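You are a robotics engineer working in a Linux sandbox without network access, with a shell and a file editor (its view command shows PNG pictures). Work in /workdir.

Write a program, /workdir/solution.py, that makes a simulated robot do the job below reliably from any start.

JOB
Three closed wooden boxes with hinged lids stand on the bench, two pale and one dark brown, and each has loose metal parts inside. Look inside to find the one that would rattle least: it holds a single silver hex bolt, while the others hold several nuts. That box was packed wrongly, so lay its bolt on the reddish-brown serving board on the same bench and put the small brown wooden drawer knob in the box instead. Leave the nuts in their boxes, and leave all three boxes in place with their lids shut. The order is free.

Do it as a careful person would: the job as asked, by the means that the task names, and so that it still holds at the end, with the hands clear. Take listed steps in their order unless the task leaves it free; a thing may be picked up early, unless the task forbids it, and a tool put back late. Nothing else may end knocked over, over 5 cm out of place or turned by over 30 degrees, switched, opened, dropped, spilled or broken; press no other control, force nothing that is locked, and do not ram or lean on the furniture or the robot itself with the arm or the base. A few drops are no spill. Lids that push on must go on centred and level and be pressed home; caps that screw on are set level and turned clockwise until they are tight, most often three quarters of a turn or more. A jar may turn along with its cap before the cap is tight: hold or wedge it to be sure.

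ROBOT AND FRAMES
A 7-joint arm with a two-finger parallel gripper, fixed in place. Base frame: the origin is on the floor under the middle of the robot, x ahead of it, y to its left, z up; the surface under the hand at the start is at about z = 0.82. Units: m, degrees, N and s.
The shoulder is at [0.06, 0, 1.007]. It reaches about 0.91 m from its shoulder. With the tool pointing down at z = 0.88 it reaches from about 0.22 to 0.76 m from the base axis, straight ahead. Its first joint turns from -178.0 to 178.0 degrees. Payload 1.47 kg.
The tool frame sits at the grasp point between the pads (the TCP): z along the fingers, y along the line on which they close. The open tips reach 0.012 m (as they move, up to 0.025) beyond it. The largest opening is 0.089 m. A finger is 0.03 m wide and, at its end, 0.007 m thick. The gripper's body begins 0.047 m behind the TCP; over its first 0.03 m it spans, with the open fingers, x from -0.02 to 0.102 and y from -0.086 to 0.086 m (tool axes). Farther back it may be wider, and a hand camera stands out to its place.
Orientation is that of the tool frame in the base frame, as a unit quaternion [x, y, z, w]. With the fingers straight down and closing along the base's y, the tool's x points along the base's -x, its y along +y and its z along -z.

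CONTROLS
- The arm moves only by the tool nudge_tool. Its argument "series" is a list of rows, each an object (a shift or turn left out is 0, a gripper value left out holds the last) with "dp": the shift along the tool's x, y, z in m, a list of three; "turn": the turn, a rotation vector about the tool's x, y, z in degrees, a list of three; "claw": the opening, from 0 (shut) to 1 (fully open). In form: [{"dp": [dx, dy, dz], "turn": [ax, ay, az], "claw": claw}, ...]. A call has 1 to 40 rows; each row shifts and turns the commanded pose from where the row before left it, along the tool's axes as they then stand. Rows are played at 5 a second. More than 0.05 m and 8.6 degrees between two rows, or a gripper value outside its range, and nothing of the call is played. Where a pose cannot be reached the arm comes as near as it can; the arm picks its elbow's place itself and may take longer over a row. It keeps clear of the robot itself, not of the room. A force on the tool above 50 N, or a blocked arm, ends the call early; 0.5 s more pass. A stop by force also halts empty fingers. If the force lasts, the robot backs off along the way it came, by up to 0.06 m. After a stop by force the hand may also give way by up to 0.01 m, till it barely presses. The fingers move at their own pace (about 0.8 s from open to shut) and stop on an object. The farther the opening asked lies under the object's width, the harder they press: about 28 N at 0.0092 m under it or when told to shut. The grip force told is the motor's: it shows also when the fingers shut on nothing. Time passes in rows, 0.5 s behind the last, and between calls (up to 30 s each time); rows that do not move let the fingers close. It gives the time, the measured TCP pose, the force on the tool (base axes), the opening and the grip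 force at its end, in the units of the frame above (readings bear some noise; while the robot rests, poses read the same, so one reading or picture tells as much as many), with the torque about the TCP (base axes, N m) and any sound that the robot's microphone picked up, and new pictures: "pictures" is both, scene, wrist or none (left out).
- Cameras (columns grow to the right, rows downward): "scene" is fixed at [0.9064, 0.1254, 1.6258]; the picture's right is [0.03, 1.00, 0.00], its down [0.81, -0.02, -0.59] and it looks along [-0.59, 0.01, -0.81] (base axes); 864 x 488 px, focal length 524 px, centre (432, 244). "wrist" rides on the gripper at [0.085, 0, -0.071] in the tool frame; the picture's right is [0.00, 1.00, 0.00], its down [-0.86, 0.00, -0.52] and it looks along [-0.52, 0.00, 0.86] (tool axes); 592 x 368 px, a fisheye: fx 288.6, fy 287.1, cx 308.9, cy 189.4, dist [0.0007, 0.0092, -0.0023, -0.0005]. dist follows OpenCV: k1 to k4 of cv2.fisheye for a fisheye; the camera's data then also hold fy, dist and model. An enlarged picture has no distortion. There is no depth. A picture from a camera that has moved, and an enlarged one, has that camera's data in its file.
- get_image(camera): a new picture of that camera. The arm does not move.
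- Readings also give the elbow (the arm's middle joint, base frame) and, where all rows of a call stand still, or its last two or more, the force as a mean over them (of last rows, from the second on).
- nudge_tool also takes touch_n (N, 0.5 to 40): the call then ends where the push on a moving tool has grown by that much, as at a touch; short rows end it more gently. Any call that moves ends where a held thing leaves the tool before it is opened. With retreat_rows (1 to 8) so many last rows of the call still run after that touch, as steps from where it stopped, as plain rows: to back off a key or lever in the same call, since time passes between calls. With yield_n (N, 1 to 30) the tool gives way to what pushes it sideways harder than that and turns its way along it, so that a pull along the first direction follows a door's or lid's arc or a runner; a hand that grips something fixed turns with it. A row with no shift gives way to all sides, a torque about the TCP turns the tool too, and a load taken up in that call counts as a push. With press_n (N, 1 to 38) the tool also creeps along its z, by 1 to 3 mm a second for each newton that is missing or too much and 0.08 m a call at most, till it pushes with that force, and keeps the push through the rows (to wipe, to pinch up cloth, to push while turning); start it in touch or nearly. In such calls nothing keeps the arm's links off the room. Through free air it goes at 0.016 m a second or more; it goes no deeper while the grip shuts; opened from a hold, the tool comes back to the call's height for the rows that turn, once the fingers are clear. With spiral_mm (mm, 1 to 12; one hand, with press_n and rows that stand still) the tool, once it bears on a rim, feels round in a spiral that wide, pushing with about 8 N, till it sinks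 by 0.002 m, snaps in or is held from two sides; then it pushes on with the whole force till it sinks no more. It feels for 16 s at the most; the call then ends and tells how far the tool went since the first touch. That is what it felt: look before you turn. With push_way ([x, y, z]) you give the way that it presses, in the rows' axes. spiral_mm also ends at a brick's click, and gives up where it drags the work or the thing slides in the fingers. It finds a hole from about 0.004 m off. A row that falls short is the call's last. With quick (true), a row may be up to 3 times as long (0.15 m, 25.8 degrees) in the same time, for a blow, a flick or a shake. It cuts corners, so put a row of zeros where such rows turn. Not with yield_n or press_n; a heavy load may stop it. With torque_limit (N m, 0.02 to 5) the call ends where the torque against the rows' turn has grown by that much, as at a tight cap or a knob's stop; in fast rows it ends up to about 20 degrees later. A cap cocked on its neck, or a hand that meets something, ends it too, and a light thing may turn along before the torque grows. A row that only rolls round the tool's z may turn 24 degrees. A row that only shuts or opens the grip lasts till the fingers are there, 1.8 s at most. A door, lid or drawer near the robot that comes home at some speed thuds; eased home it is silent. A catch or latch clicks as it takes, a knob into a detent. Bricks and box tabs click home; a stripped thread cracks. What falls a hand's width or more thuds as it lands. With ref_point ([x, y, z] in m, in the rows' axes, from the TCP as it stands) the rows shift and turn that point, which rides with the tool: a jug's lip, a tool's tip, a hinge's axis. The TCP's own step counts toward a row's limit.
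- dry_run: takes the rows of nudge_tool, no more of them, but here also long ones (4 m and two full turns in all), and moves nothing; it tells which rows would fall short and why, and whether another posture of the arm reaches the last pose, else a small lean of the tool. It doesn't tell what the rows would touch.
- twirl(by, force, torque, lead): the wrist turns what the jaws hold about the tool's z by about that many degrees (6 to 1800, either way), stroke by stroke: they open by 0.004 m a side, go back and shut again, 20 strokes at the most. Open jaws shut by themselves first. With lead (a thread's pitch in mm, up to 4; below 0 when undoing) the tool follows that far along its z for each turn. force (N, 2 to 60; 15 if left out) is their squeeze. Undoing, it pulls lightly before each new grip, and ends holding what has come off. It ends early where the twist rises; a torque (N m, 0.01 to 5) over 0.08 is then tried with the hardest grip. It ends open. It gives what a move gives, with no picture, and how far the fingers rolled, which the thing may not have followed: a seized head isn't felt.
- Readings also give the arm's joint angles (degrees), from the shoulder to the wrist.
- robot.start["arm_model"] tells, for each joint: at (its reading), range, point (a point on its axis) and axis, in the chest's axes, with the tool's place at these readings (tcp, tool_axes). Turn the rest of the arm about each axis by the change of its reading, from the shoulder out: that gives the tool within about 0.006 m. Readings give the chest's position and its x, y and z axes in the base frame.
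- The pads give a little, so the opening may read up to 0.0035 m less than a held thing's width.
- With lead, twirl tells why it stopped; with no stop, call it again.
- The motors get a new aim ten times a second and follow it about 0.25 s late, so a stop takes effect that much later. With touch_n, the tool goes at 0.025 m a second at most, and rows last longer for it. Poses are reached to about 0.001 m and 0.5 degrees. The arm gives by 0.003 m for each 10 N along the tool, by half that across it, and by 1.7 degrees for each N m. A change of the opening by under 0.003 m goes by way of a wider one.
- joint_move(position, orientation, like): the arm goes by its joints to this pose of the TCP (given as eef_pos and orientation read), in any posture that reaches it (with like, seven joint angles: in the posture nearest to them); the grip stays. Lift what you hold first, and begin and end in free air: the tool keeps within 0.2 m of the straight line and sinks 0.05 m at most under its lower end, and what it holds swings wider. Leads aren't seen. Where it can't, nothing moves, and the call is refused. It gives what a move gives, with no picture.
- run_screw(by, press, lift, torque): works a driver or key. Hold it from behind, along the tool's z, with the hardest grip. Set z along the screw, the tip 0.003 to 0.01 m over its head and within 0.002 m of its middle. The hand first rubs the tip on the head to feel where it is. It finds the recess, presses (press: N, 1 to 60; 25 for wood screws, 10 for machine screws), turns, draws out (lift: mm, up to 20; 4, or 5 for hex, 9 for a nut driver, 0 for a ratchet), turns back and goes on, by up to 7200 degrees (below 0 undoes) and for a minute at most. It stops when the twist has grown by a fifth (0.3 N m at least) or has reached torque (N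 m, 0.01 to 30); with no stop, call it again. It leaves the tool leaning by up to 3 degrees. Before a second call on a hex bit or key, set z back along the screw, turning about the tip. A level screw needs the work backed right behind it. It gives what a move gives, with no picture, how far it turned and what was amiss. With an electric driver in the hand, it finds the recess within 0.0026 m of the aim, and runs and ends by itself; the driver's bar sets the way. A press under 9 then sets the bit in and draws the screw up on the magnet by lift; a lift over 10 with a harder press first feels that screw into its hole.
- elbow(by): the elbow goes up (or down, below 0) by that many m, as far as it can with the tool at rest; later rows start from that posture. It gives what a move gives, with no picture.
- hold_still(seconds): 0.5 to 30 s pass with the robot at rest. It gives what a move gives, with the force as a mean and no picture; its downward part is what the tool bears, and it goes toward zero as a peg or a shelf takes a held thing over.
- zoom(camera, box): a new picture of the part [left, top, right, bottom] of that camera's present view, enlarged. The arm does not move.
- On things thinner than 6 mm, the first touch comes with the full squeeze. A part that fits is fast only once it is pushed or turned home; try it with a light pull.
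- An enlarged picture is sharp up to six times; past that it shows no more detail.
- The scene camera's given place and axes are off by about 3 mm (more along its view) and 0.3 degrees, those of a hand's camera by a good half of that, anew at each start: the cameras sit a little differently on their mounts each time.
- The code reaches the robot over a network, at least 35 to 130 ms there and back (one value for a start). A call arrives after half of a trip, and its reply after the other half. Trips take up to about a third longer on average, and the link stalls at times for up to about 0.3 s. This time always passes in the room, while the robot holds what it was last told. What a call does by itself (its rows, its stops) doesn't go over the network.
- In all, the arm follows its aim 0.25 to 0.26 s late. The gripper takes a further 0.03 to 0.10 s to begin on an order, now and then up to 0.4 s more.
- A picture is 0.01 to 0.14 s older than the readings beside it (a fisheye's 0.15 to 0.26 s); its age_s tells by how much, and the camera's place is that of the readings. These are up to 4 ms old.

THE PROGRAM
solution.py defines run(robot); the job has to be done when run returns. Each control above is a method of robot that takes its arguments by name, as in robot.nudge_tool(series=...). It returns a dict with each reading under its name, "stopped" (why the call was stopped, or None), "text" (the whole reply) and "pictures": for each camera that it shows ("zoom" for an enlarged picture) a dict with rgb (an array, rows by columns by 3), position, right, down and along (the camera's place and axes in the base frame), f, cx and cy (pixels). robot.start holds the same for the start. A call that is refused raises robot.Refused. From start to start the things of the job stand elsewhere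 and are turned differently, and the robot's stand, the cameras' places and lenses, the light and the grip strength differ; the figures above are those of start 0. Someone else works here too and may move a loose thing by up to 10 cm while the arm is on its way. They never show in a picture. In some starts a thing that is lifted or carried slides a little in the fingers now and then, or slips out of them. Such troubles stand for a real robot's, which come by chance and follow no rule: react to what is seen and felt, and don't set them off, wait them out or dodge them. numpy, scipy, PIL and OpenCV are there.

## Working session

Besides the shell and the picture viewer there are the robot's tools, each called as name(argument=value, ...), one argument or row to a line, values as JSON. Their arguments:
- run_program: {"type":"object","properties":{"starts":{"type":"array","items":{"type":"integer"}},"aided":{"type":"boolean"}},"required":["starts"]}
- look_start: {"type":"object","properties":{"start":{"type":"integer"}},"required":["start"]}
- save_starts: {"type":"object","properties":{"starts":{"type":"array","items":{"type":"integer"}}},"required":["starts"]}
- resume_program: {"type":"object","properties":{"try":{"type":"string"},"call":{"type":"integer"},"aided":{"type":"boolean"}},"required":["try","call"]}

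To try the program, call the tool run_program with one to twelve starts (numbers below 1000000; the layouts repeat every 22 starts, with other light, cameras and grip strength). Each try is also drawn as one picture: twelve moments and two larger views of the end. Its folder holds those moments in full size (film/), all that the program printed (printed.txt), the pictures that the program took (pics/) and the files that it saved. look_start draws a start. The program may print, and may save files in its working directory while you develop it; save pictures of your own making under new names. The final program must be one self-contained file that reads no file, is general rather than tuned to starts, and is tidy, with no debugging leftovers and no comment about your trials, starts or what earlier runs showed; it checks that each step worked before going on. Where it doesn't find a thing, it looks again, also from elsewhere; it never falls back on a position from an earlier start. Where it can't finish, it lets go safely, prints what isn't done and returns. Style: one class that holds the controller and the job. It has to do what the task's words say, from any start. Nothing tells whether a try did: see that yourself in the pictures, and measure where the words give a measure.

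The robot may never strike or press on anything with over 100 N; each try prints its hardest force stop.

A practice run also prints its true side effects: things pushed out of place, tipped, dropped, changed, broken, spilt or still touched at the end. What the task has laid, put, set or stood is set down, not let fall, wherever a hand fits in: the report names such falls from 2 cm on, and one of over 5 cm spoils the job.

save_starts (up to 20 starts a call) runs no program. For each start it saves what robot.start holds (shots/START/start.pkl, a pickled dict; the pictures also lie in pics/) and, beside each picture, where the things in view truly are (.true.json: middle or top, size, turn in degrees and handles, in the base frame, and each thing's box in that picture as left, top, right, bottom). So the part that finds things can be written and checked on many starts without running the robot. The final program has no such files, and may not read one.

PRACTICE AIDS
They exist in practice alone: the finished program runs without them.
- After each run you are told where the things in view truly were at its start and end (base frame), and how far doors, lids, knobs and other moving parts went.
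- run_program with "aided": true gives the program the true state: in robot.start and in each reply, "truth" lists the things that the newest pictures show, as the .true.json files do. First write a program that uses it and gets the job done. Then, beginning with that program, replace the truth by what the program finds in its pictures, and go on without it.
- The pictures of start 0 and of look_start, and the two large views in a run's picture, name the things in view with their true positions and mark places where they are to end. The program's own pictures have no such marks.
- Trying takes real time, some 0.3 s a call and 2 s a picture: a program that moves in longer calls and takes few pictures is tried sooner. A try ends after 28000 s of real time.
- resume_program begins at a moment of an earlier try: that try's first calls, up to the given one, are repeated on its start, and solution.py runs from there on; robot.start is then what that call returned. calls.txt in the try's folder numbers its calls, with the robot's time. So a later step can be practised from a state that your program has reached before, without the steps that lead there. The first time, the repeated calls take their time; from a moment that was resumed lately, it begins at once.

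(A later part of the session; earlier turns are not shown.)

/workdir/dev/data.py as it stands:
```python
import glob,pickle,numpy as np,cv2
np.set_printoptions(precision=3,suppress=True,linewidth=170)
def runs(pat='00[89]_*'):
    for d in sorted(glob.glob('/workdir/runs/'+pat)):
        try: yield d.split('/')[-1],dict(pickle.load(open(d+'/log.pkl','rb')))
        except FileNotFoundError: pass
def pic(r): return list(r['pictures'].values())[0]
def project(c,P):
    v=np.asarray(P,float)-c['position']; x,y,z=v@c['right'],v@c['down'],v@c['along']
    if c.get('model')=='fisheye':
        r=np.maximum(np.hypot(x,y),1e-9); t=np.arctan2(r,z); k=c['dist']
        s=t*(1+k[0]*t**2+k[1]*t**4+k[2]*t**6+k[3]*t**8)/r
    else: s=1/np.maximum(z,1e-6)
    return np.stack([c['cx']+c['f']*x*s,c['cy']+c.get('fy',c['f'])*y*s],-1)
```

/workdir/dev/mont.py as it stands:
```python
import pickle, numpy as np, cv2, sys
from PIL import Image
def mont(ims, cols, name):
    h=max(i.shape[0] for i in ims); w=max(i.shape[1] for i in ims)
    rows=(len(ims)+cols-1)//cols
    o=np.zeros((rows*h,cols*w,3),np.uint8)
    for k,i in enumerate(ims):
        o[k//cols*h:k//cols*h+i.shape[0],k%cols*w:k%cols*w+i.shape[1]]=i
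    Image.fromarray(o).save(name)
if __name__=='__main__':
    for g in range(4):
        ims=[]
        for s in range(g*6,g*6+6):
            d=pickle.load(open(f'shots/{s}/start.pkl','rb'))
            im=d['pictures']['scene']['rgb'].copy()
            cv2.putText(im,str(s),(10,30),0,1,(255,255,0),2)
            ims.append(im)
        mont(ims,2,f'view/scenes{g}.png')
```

View /workdir/view/show.png

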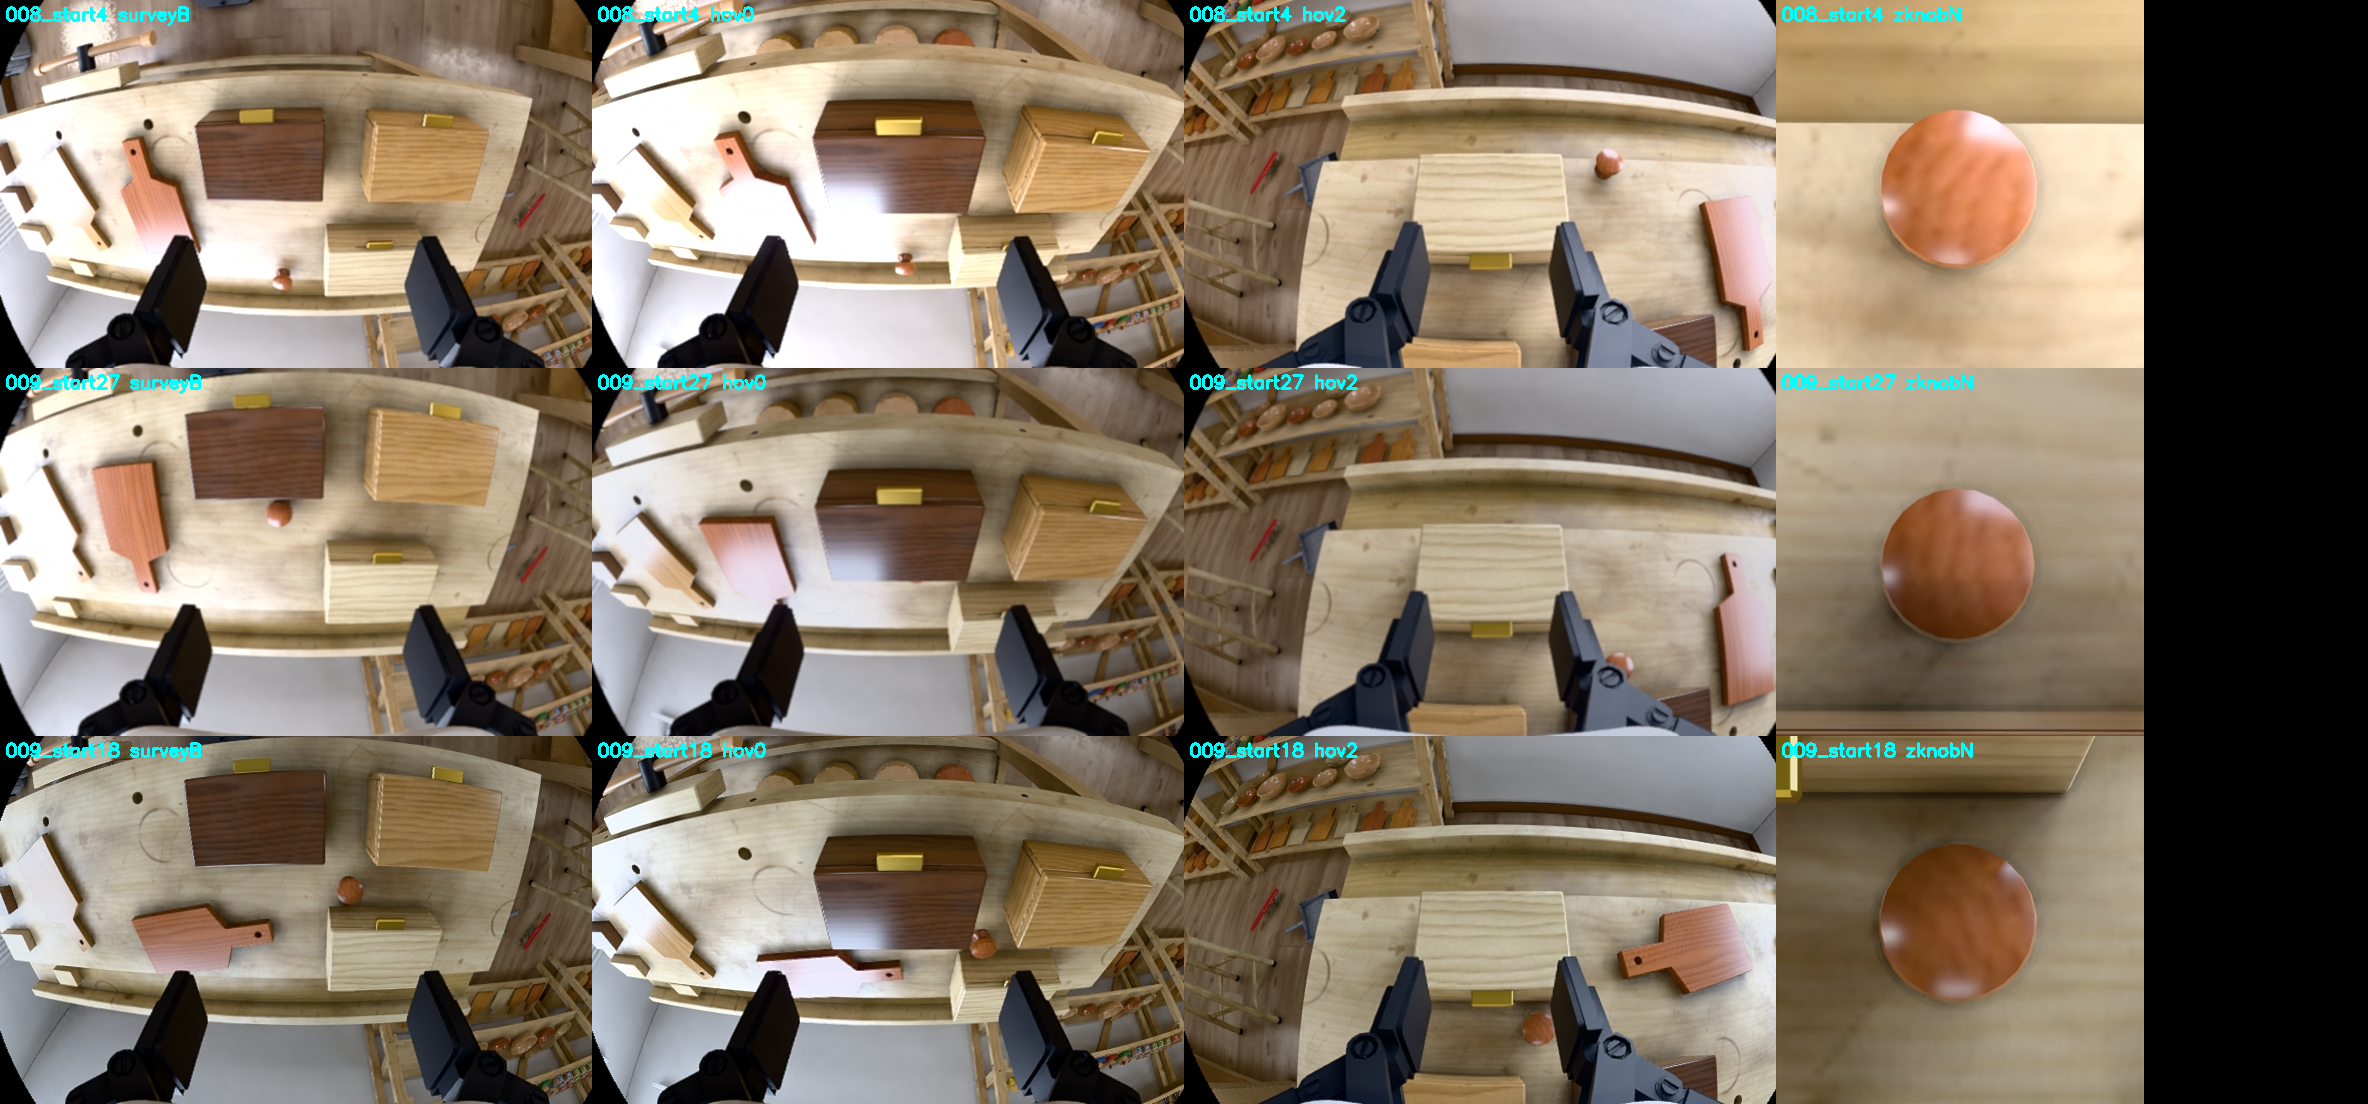

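```bash
cd /workdir
cat > dev/vis.py <<'E'
import numpy as np, cv2, itertools
from scipy.spatial.transform import Rotation as Rot
from scipy.optimize import least_squares
from scipy.ndimage import map_coordinates
from data import project
BENCH=0.82
def Rz(a): return Rot.from_euler('z',a,degrees=True).as_matrix()
def Ry(a): return Rot.from_euler('y',a,degrees=True).as_matrix()
def parts(x,y,yaw,lid):
    R=Rz(yaw); c=np.array([x,y,BENCH]); h=c+R@[0.056,0,0.06]; L=R@Ry(lid)
    return [(c+[0,0,0.03],R,np.array([0.055,0.08,0.03])),
            (h+L@[-0.057,0,0.006],L,np.array([0.055,0.08,0.006])),
            (h+L@[-0.120,0,0.006],L,np.array([0.008,0.02,0.003]))]
def hidden(P,eye,solids):
    out=np.zeros(len(P),bool)
    for c,R,h in solids:
        o=(P-c)@R; d=(eye-P)@R; d=np.where(abs(d)<1e-9,1e-9,d); hh=h-0.0003
        a,b=(-hh-o)/d,(hh-o)/d
        out|=np.minimum(np.maximum(a,b).min(1),1)>np.maximum(np.minimum(a,b).max(1),0)
    return out
def edges(solid,eye,gap,outline):
    c,R,h=solid; e=(eye-c)@R; pts=[];dirs=[]
    for k in range(3):
        i,j=(k+1)%3,(k+2)%3
        for si,sj in itertools.product((-1,1),repeat=2):
            seen=int(si*e[i]>h[i])+int(sj*e[j]>h[j])
            if seen==0 or (outline and seen==2): continue
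            n=max(1,int(2*h[k]/gap))
            for t in (np.arange(n)+.5)/n*2-1:
                p=np.zeros(3);p[i]=si*h[i];p[j]=sj*h[j];p[k]=t*h[k]*0.9; pts.append(p); dirs.append(np.eye(3)[k])
    return np.array(pts),np.array(dirs)
def tones(c,ref):
    v=np.log(cv2.GaussianBlur(c['rgb'].astype('f4'),(0,0),0.7)+6)
    r=v[...,0]-v[...,1]-ref[0]; b=v[...,1]-v[...,2]-ref[1]
    return r,b,v[...,1]
def fingers(c):
    m=np.zeros(c['rgb'].shape[:2],'u1')
    if c.get('model'):
        dark=(c['rgb'].max(2)<110)&(c['rgb'][...,2].astype(int)>=c['rgb'][...,0]-4); dark[:205]=0
        m=cv2.dilate(cv2.morphologyEx(dark.astype('u1'),cv2.MORPH_OPEN,np.ones((3,3))),np.ones((11,11)))
    return m
def matches(c,T,pose,reach,F):
    r,b,L=T; Y=np.clip(np.minimum(b-2*r,1.2*b),0,0.55)
    S=parts(*pose); out=[]
    for k,s in enumerate(S):
        p,d=edges(s,c['position'],0.0025 if k==2 else 0.008,k==2)
        P=s[0]+p@s[1].T; D=d@s[1].T
        u=project(c,P); t=project(c,P+1e-3*D)-u; ln=np.linalg.norm(t,axis=1); n=np.c_[-t[:,1],t[:,0]]/ln[:,None]
        n*=np.sign(((u-project(c,s[0]))*n).sum(1))[:,None]
        H,W=L.shape
        ok=~hidden(P,c['position'],S)&(u[:,0]>8)&(u[:,0]<W-8)&(u[:,1]>8)&(u[:,1]<H-8)
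        ok[ok]=F[u[ok,1].astype(int),u[ok,0].astype(int)]==0
        p,u,n,P=p[ok],u[ok],n[ok],P[ok]
        px=c['f']/np.linalg.norm(P-c['position'],axis=1)
        steps=np.linspace(-1,1,33)[None]*np.maximum(reach*px,2.5)[:,None]
        def prof(img,o):
            q=u[:,None]+(steps+o)[...,None]*n[:,None]-0.5
            return map_coordinates(img,[q[...,1],q[...,0]],order=1,mode='nearest')
        if k==2: g=np.maximum(prof(Y,-1.2)-prof(Y,1.2),0)*2
        else: g=np.sqrt(sum((w*(prof(im,-1)-prof(im,1)))**2 for im,w in ((r,2),(b,1.5),(L,1))))
        gw=g*(1-0.4*np.linspace(-1,1,33)**2)
        i=gw.argmax(1); idx=np.arange(len(i))
        w=np.maximum(g-0.75*g[idx,i][:,None],0)*(abs(np.arange(33)-i[:,None])*(steps[:,1]-steps[:,0])[:,None]<2.5)+1e-12
        off=(w*steps).sum(1)/w.sum(1)
        out.append((p,u+off[:,None]*n,n,np.minimum(g[idx,i]/0.25,1)*((i>0)&(i<32)),px))
    return out
def resid(c,M,pose,scale=0.001):
    out=[]
    for (p,q,n,w,px),s in zip(M,parts(*pose)):
        out.append(((project(c,s[0]+p@s[1].T)-q)*n).sum(1)/px/scale*w)
    return np.concatenate(out)
def fit(c,ref,pose,free_lid=False,reaches=(0.006,0.004,0.0025)):
    T=tones(c,ref); F=fingers(c); pose=np.array(pose,float); k=4 if free_lid else 3
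    for reach in reaches:
        M=matches(c,T,pose,reach,F); sc=np.array([.001,.001,.5,.5])
        def full(v): q=pose.copy(); q[:k]+=v*sc[:k]; return q
        s=least_squares(lambda v:resid(c,M,full(v)),np.zeros(k),loss='cauchy',f_scale=reach*250,diff_step=None)
        pose=full(s.x)
    return pose,M
E
cat > dev/t3.py <<'E'
import sys,time; sys.path.insert(0,'/workdir/dev')
from data import *; from vis import *
from mont import mont
def truth(r,b):
    t=min([t for t in r['truth'] if t['name']=='hinged box lid'],key=lambda t:np.linalg.norm(np.array(t['pivot'][:2])-b-[0.056,0]))
    yaw=np.degrees(np.arctan2(-t['axis'][0],t['axis'][1])); return np.array([*(np.array(t['pivot'])-Rz(yaw)@[0.056,0,0])[:2],yaw,t['now']])
rng=np.random.default_rng(0); ims=[]
for n,L in runs():
    lids=sorted([t for t in L['surveyB']['truth'] if t['name']=='hinged box lid'],key=lambda t:t['centre'][0]*2+t['centre'][1])
    out=n[4:].ljust(8)
    for k in (0,2):
      for tag in ('surveyA','hov','pre','in'):
        r=L[tag+str(k) if tag[0]!='s' else tag]; c=pic(r); T=truth(r,np.array(lids[k]['pivot'][:2])-[0.056,0])
        p0=T+rng.uniform(-1,1,4)*[.003,.003,2,2*(tag=='in')]
        p,M=fit(c,(0.14,0.17),p0,tag=='in')
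        e=(p-T)*[1000,1000,1,1]; out+=' |'+' '.join(f'{x:4.1f}' for x in e[:4 if tag=='in' else 3])
        if n.endswith('t27') and tag!='surveyA':
            im=c['rgb'].copy()
            for (pp,q,nn,w,px),s in zip(M,parts(*p)):
                for a,ww in zip(project(c,s[0]+pp@s[1].T),w): im[int(a[1]),int(a[0])]=(0,255,255)
                for a,ww in zip(q,w):
                    if ww>.3: im[int(a[1]),int(a[0])]=(255,0,255)
            ims.append(im)
    print(out)
mont(ims,3,'/workdir/view/show.png')
E
time python3 dev/t3.py
```

```text
start1   | 0.7  0.3  0.4 |-0.6  2.1 -0.8 | 0.2  0.8 -0.4 |-0.6 -0.1 -0.4 -4.1 | 3.3 -2.6 -0.3 | 3.7 -1.2 -0.6 | 2.6 -1.5 -0.0 |-1.4 -2.2 -0.2 -0.1
start2   | 0.0 -3.5 -1.2 |-0.0 -2.0 -0.5 |-0.2 -0.8 -0.1 | 3.2 -0.8  0.3 -5.8 | 1.2 -2.6 -1.6 | 2.3 -2.0  0.7 | 1.3 -1.3  0.6 | 0.6 -1.4  0.7 -1.2
start4   | 1.0  3.2  1.3 | 1.5 -3.1 -0.1 | 0.9 -3.5  0.2 | 3.9 -0.3 -0.2 -4.6 | 1.0  0.5 -0.4 | 1.6  3.0 -0.0 | 1.9  0.7  0.2 |-1.6  2.0  0.7 -0.8
start10  | 0.1 -0.7 -1.9 |-0.5 -3.2 -0.9 |-1.8 -3.6 -0.3 |-0.3 -2.2 -0.1 -4.6 | 2.6  0.3 -0.1 | 3.0  2.3  0.4 | 2.1  0.8  0.4 | 1.2  0.3  0.2 -1.9
start18  | 0.0  2.1  0.6 | 0.2 -2.0  1.4 | 0.3 -1.4  0.4 | 2.3 -1.3  0.1 -4.3 | 0.5  1.3 -0.8 | 0.6  2.1  0.6 | 0.2  1.8  0.6 |-1.7  1.4  0.3 -0.7
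start25  | 2.5  1.0 -0.3 |-1.5 -1.6  0.7 |-1.8 -1.5 -0.0 | 1.7 -0.8 -0.4 -4.6 | 4.5 -1.0 -1.0 | 2.4 -0.6 -0.7 | 1.8 -0.6  0.1 |-0.1 -0.3  0.3  0.8
start27  |-2.2 -0.3 -1.6 | 2.6  2.9  1.1 | 1.8 -3.8 -1.2 | 2.5 -1.5  3.2 -4.4 |-0.6  1.7 -1.0 | 1.1  1.1 -0.3 | 0.1  1.2  0.0 | 0.3 -0.7 -0.4 -3.3
start33  | 1.4 -3.3 -0.8 | 0.0  0.5  0.2 |-1.7  0.3  0.3 | 1.4  3.6 -0.3  1.9 | 3.0 -1.9 -0.1 | 2.5  0.2  0.9 | 2.3 -1.9  0.6 | 1.1 -2.5  0.6 -0.8
start35  | 1.6  0.2  0.4 | 2.2 -0.9 -0.3 | 0.9 -0.1  0.0 | 4.5 -0.7 -0.1 -5.7 | 1.3 -0.7 -1.3 | 2.6 -0.2  0.3 | 1.7 -0.2  0.5 | 0.3 -0.6 -0.3  0.8
start41  | 0.6  1.2 -1.1 | 0.1 -6.1 -0.5 |-0.8 -1.2  1.3 | 3.9 -0.9 -0.2 -0.9 | 2.2  2.3 -0.1 | 2.7  3.9  0.8 | 2.1  3.9  0.7 | 2.0  2.1 -0.2 -0.1
start9   |-0.1  3.0  0.9 | 2.1 -1.7  1.0 | 3.6 -0.2 -0.3 | 4.9 -2.2 -0.2 -5.3 |-0.1  0.7 -0.3 |-0.0  2.5  0.7 |-0.3  0.9  0.8 |-0.3  0.5  0.7 -1.1
real	0m8.714s
user	0m8.221s
sys	0m0.309s
```

View /workdir/view/show.png

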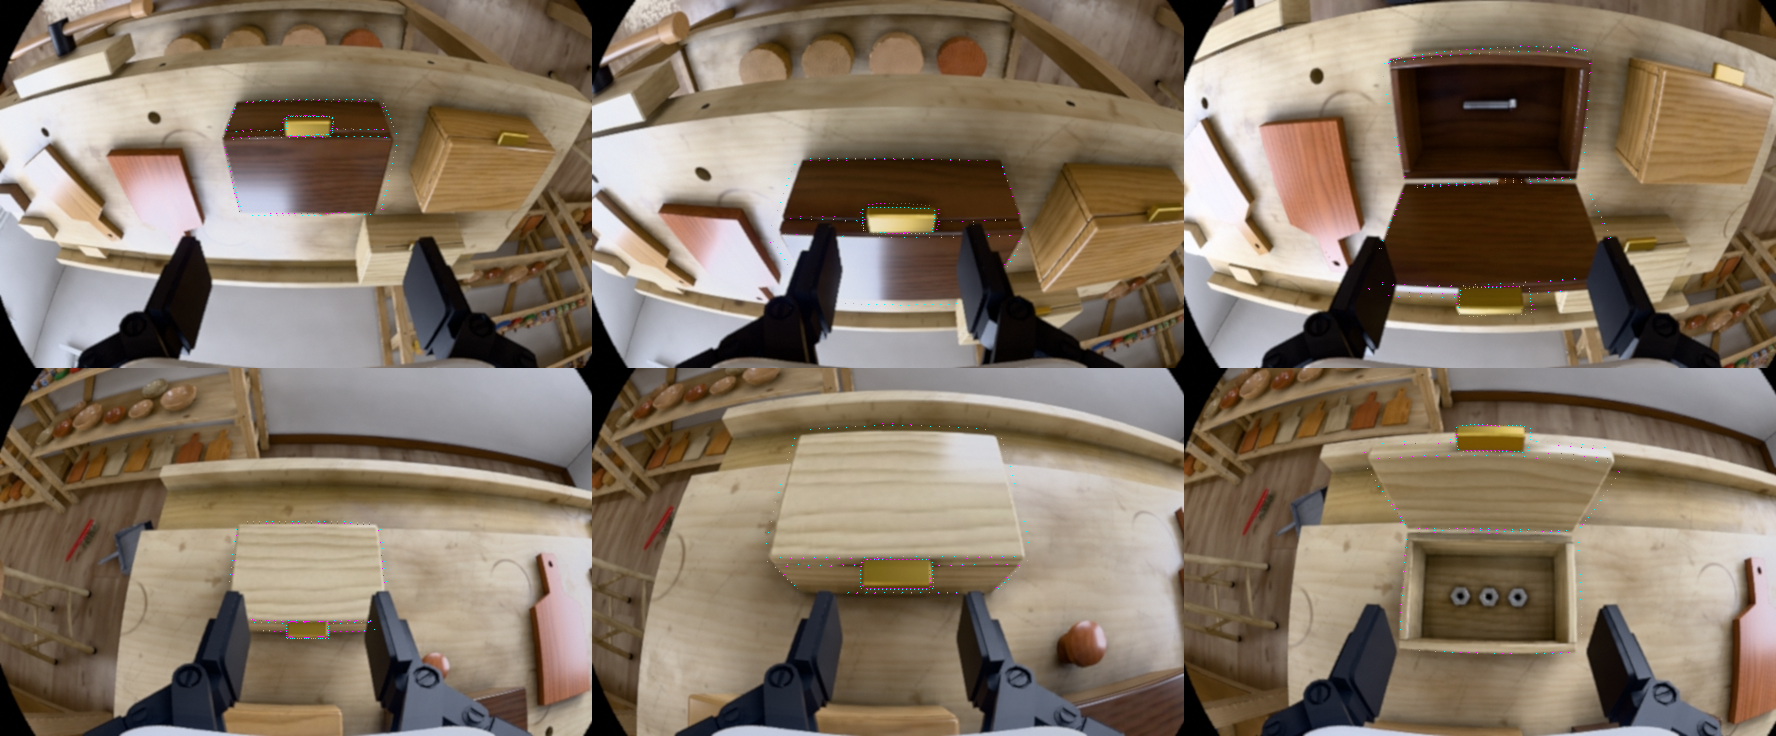

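```bash
cd /workdir; cat > dev/t4.py <<'E'
import sys,time; sys.path.insert(0,'/workdir/dev')
from data import *; import vis; from vis import *
from mont import mont
def truth(r,b):
    t=min([t for t in r['truth'] if t['name']=='hinged box lid'],key=lambda t:np.linalg.norm(np.array(t['pivot'][:2])-b-[0.056,0]))
    yaw=np.degrees(np.arctan2(-t['axis'][0],t['axis'][1])); return np.array([*(np.array(t['pivot'])-Rz(yaw)@[0.056,0,0])[:2],yaw,t['now']])
G=np.array([55,80,60,-57,6,55,80,6,-120,6,8,20,3.])
def mk(g):
    g=g/1000
    def parts(x,y,yaw,lid):
        R=Rz(yaw); c=np.array([x,y,BENCH]); h=c+R@[0.056,0,0.06]; L=R@Ry(lid)
        return [(c+[0,0,g[2]/2],R,np.array([g[0],g[1],g[2]/2])),(h+L@[g[3],0,g[4]],L,g[5:8]),(h+L@[g[8],0,g[9]],L,g[10:13])]
    return parts
def adj(c,m):
    A=np.array([c['right'],c['down'],c['along']]).T; B=A@Rot.from_rotvec(np.radians(m[3:])*0.1).as_matrix()
    return dict(c,position=c['position']+A@m[:3]/1000,right=B[:,0],down=B[:,1],along=B[:,2])
D=[]
for n,L in runs():
    lids=sorted([t for t in L['surveyB']['truth'] if t['name']=='hinged box lid'],key=lambda t:t['centre'][0]*2+t['centre'][1])
    V=[]
    for k in (0,1,2):
      for tag in ('surveyA','surveyB','hov','pre','in','zin'):
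        r=L[tag+str(k) if tag[0]!='s' else tag]; c=pic(r)
        V.append((c,tones(c,(.14,.17)),fingers(c),truth(L['in'+str(k)] if tag=='zin' else r,np.array(lids[k]['pivot'][:2])-[0.056,0]),tag))
    D.append([n,V,np.zeros(6)])
for it,reach in enumerate((0.006,0.005,0.004,0.003,0.003,0.002,0.002)):
    vis.parts=mk(G); MM=[]
    for d in D:
        n,V,m=d
        Ms=[matches(adj(c,m),T,pose,reach,F) for c,T,F,pose,_ in V]
        S=vis.parts(0,0,0,0)
        Ms=[[(p/s[2],q,nn,w,px) for (p,q,nn,w,px),s in zip(M,S)] for M in Ms]; MM.append(Ms)
    def res(d,Ms,m,g):
        vis.parts=mk(g); S=vis.parts(0,0,0,0)
        return np.concatenate([resid(adj(v[0],m),[(p*s[2],*rest) for (p,*rest),s in zip(M,S)],v[3]) for v,M in zip(d[1],Ms)])
    # joint Gauss-Newton with Cauchy weights
    for gn in range(3):
        n=13+6*len(D); H=np.eye(n)*0.1; b=np.zeros(n); tot=[]
        for i,(d,Ms) in enumerate(zip(D,MM)):
            r0=res(d,Ms,d[2],G); J=np.array([(res(d,Ms,d[2],G+e*.1)-r0)/.1 for e in np.eye(13)]+[(res(d,Ms,d[2]+e*.1,G)-r0)/.1 for e in np.eye(6)]).T
            w=1/(1+(r0/(reach*250))**2); idx=np.r_[np.arange(13),13+6*i+np.arange(6)]
            H[np.ix_(idx,idx)]+=J.T@(J*w[:,None]); b[idx]+=J.T@(w*r0); tot.append(np.median(abs(r0)))
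        s=-np.linalg.solve(H,b); G=G+s[:13]
        for i,d in enumerate(D): d[2]=d[2]+s[13+6*i:19+6*i]
    print(reach,np.round(G,1),np.mean(tot))
for d in D: print(d[0],np.round(d[2],1))
pickle.dump((G,{d[0]:d[2] for d in D}),open('/workdir/dev/calib.pkl','wb'))
vis.parts=mk(G); ims=[]
n,V,m=D[6]
for c,T,F,pose,tag in (V[3],V[4],V[5],V[15],V[16],V[17]):
    c=adj(c,m); im=c['rgb'].copy(); M=matches(c,T,pose,0.002,F)
    for (pp,q,nn,w,px),s in zip(M,vis.parts(*pose)):
        for a in project(c,s[0]+pp@s[1].T): im[int(a[1]),int(a[0])]=(0,255,255)
    ims.append(im)
mont(ims,3,'/workdir/view/show.png')
E
time python3 dev/t4.py
```

```text
0.006 [  54.8   79.    60.9  -56.4    5.6   54.6   78.6    5.2 -118.3    4.8    7.7   19.9    4.3] 0.8356371854478453
0.005 [  54.5   79.    60.8  -56.     5.6   54.5   78.5    4.7 -118.4    4.1    7.2   20.     4.3] 0.8163371637361041
0.004 [  54.5   79.1   60.3  -55.9    5.6   54.4   78.5    4.5 -118.     4.4    7.6   19.9    4.5] 0.7443388040632335
0.003 [  54.5   79.1   59.8  -55.9    5.6   54.4   78.5    4.4 -118.     4.4    7.7   19.8    4.5] 0.677164360479944
0.003 [  54.4   79.1   59.6  -55.8    5.6   54.4   78.4    4.3 -117.9    4.4    7.7   19.8    4.5] 0.6685404137496946
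0.002 [  54.5   79.2   59.5  -55.8    5.6   54.4   78.4    4.2 -117.9    4.4    7.7   19.7    4.5] 0.6208681610604359
0.002 [  54.5   79.2   59.4  -55.8    5.6   54.4   78.5    4.2 -117.9    4.4    7.7   19.7    4.5] 0.6158373621513159
008_start1 [ 0.6  1.8  1.6  1.7 -3.3 -3.5]
008_start2 [-0.8  1.7 -1.3  1.8 -1.1 -0.5]
008_start4 [ 1.2  1.5  0.1  3.8  0.5 -3. ]
009_start10 [-0.4  1.5 -1.3  0.3  2.3 -3.1]
009_start18 [ 1.   0.1  1.6  1.  -0.2  0.4]
009_start25 [ 0.6  1.5  1.9  0.1 -0.4 -2.9]
009_start27 [-0.1 -0.5 -4.4  1.8  2.3 -2.5]
009_start33 [-1.8  1.2  0.3 -0.4 -1.  -0.7]
009_start35 [-1.2  0.7 -2.8  2.  -0.5 -1.9]
009_start41 [ 3.4 -0.2 -2.9 -3.  -1.  -0.3]
009_start9 [ 1.2 -0.6 -0.2  1.6 -0.5 -1.7]
real	1m7.535s
user	0m58.023s
sys	0m29.230s
```

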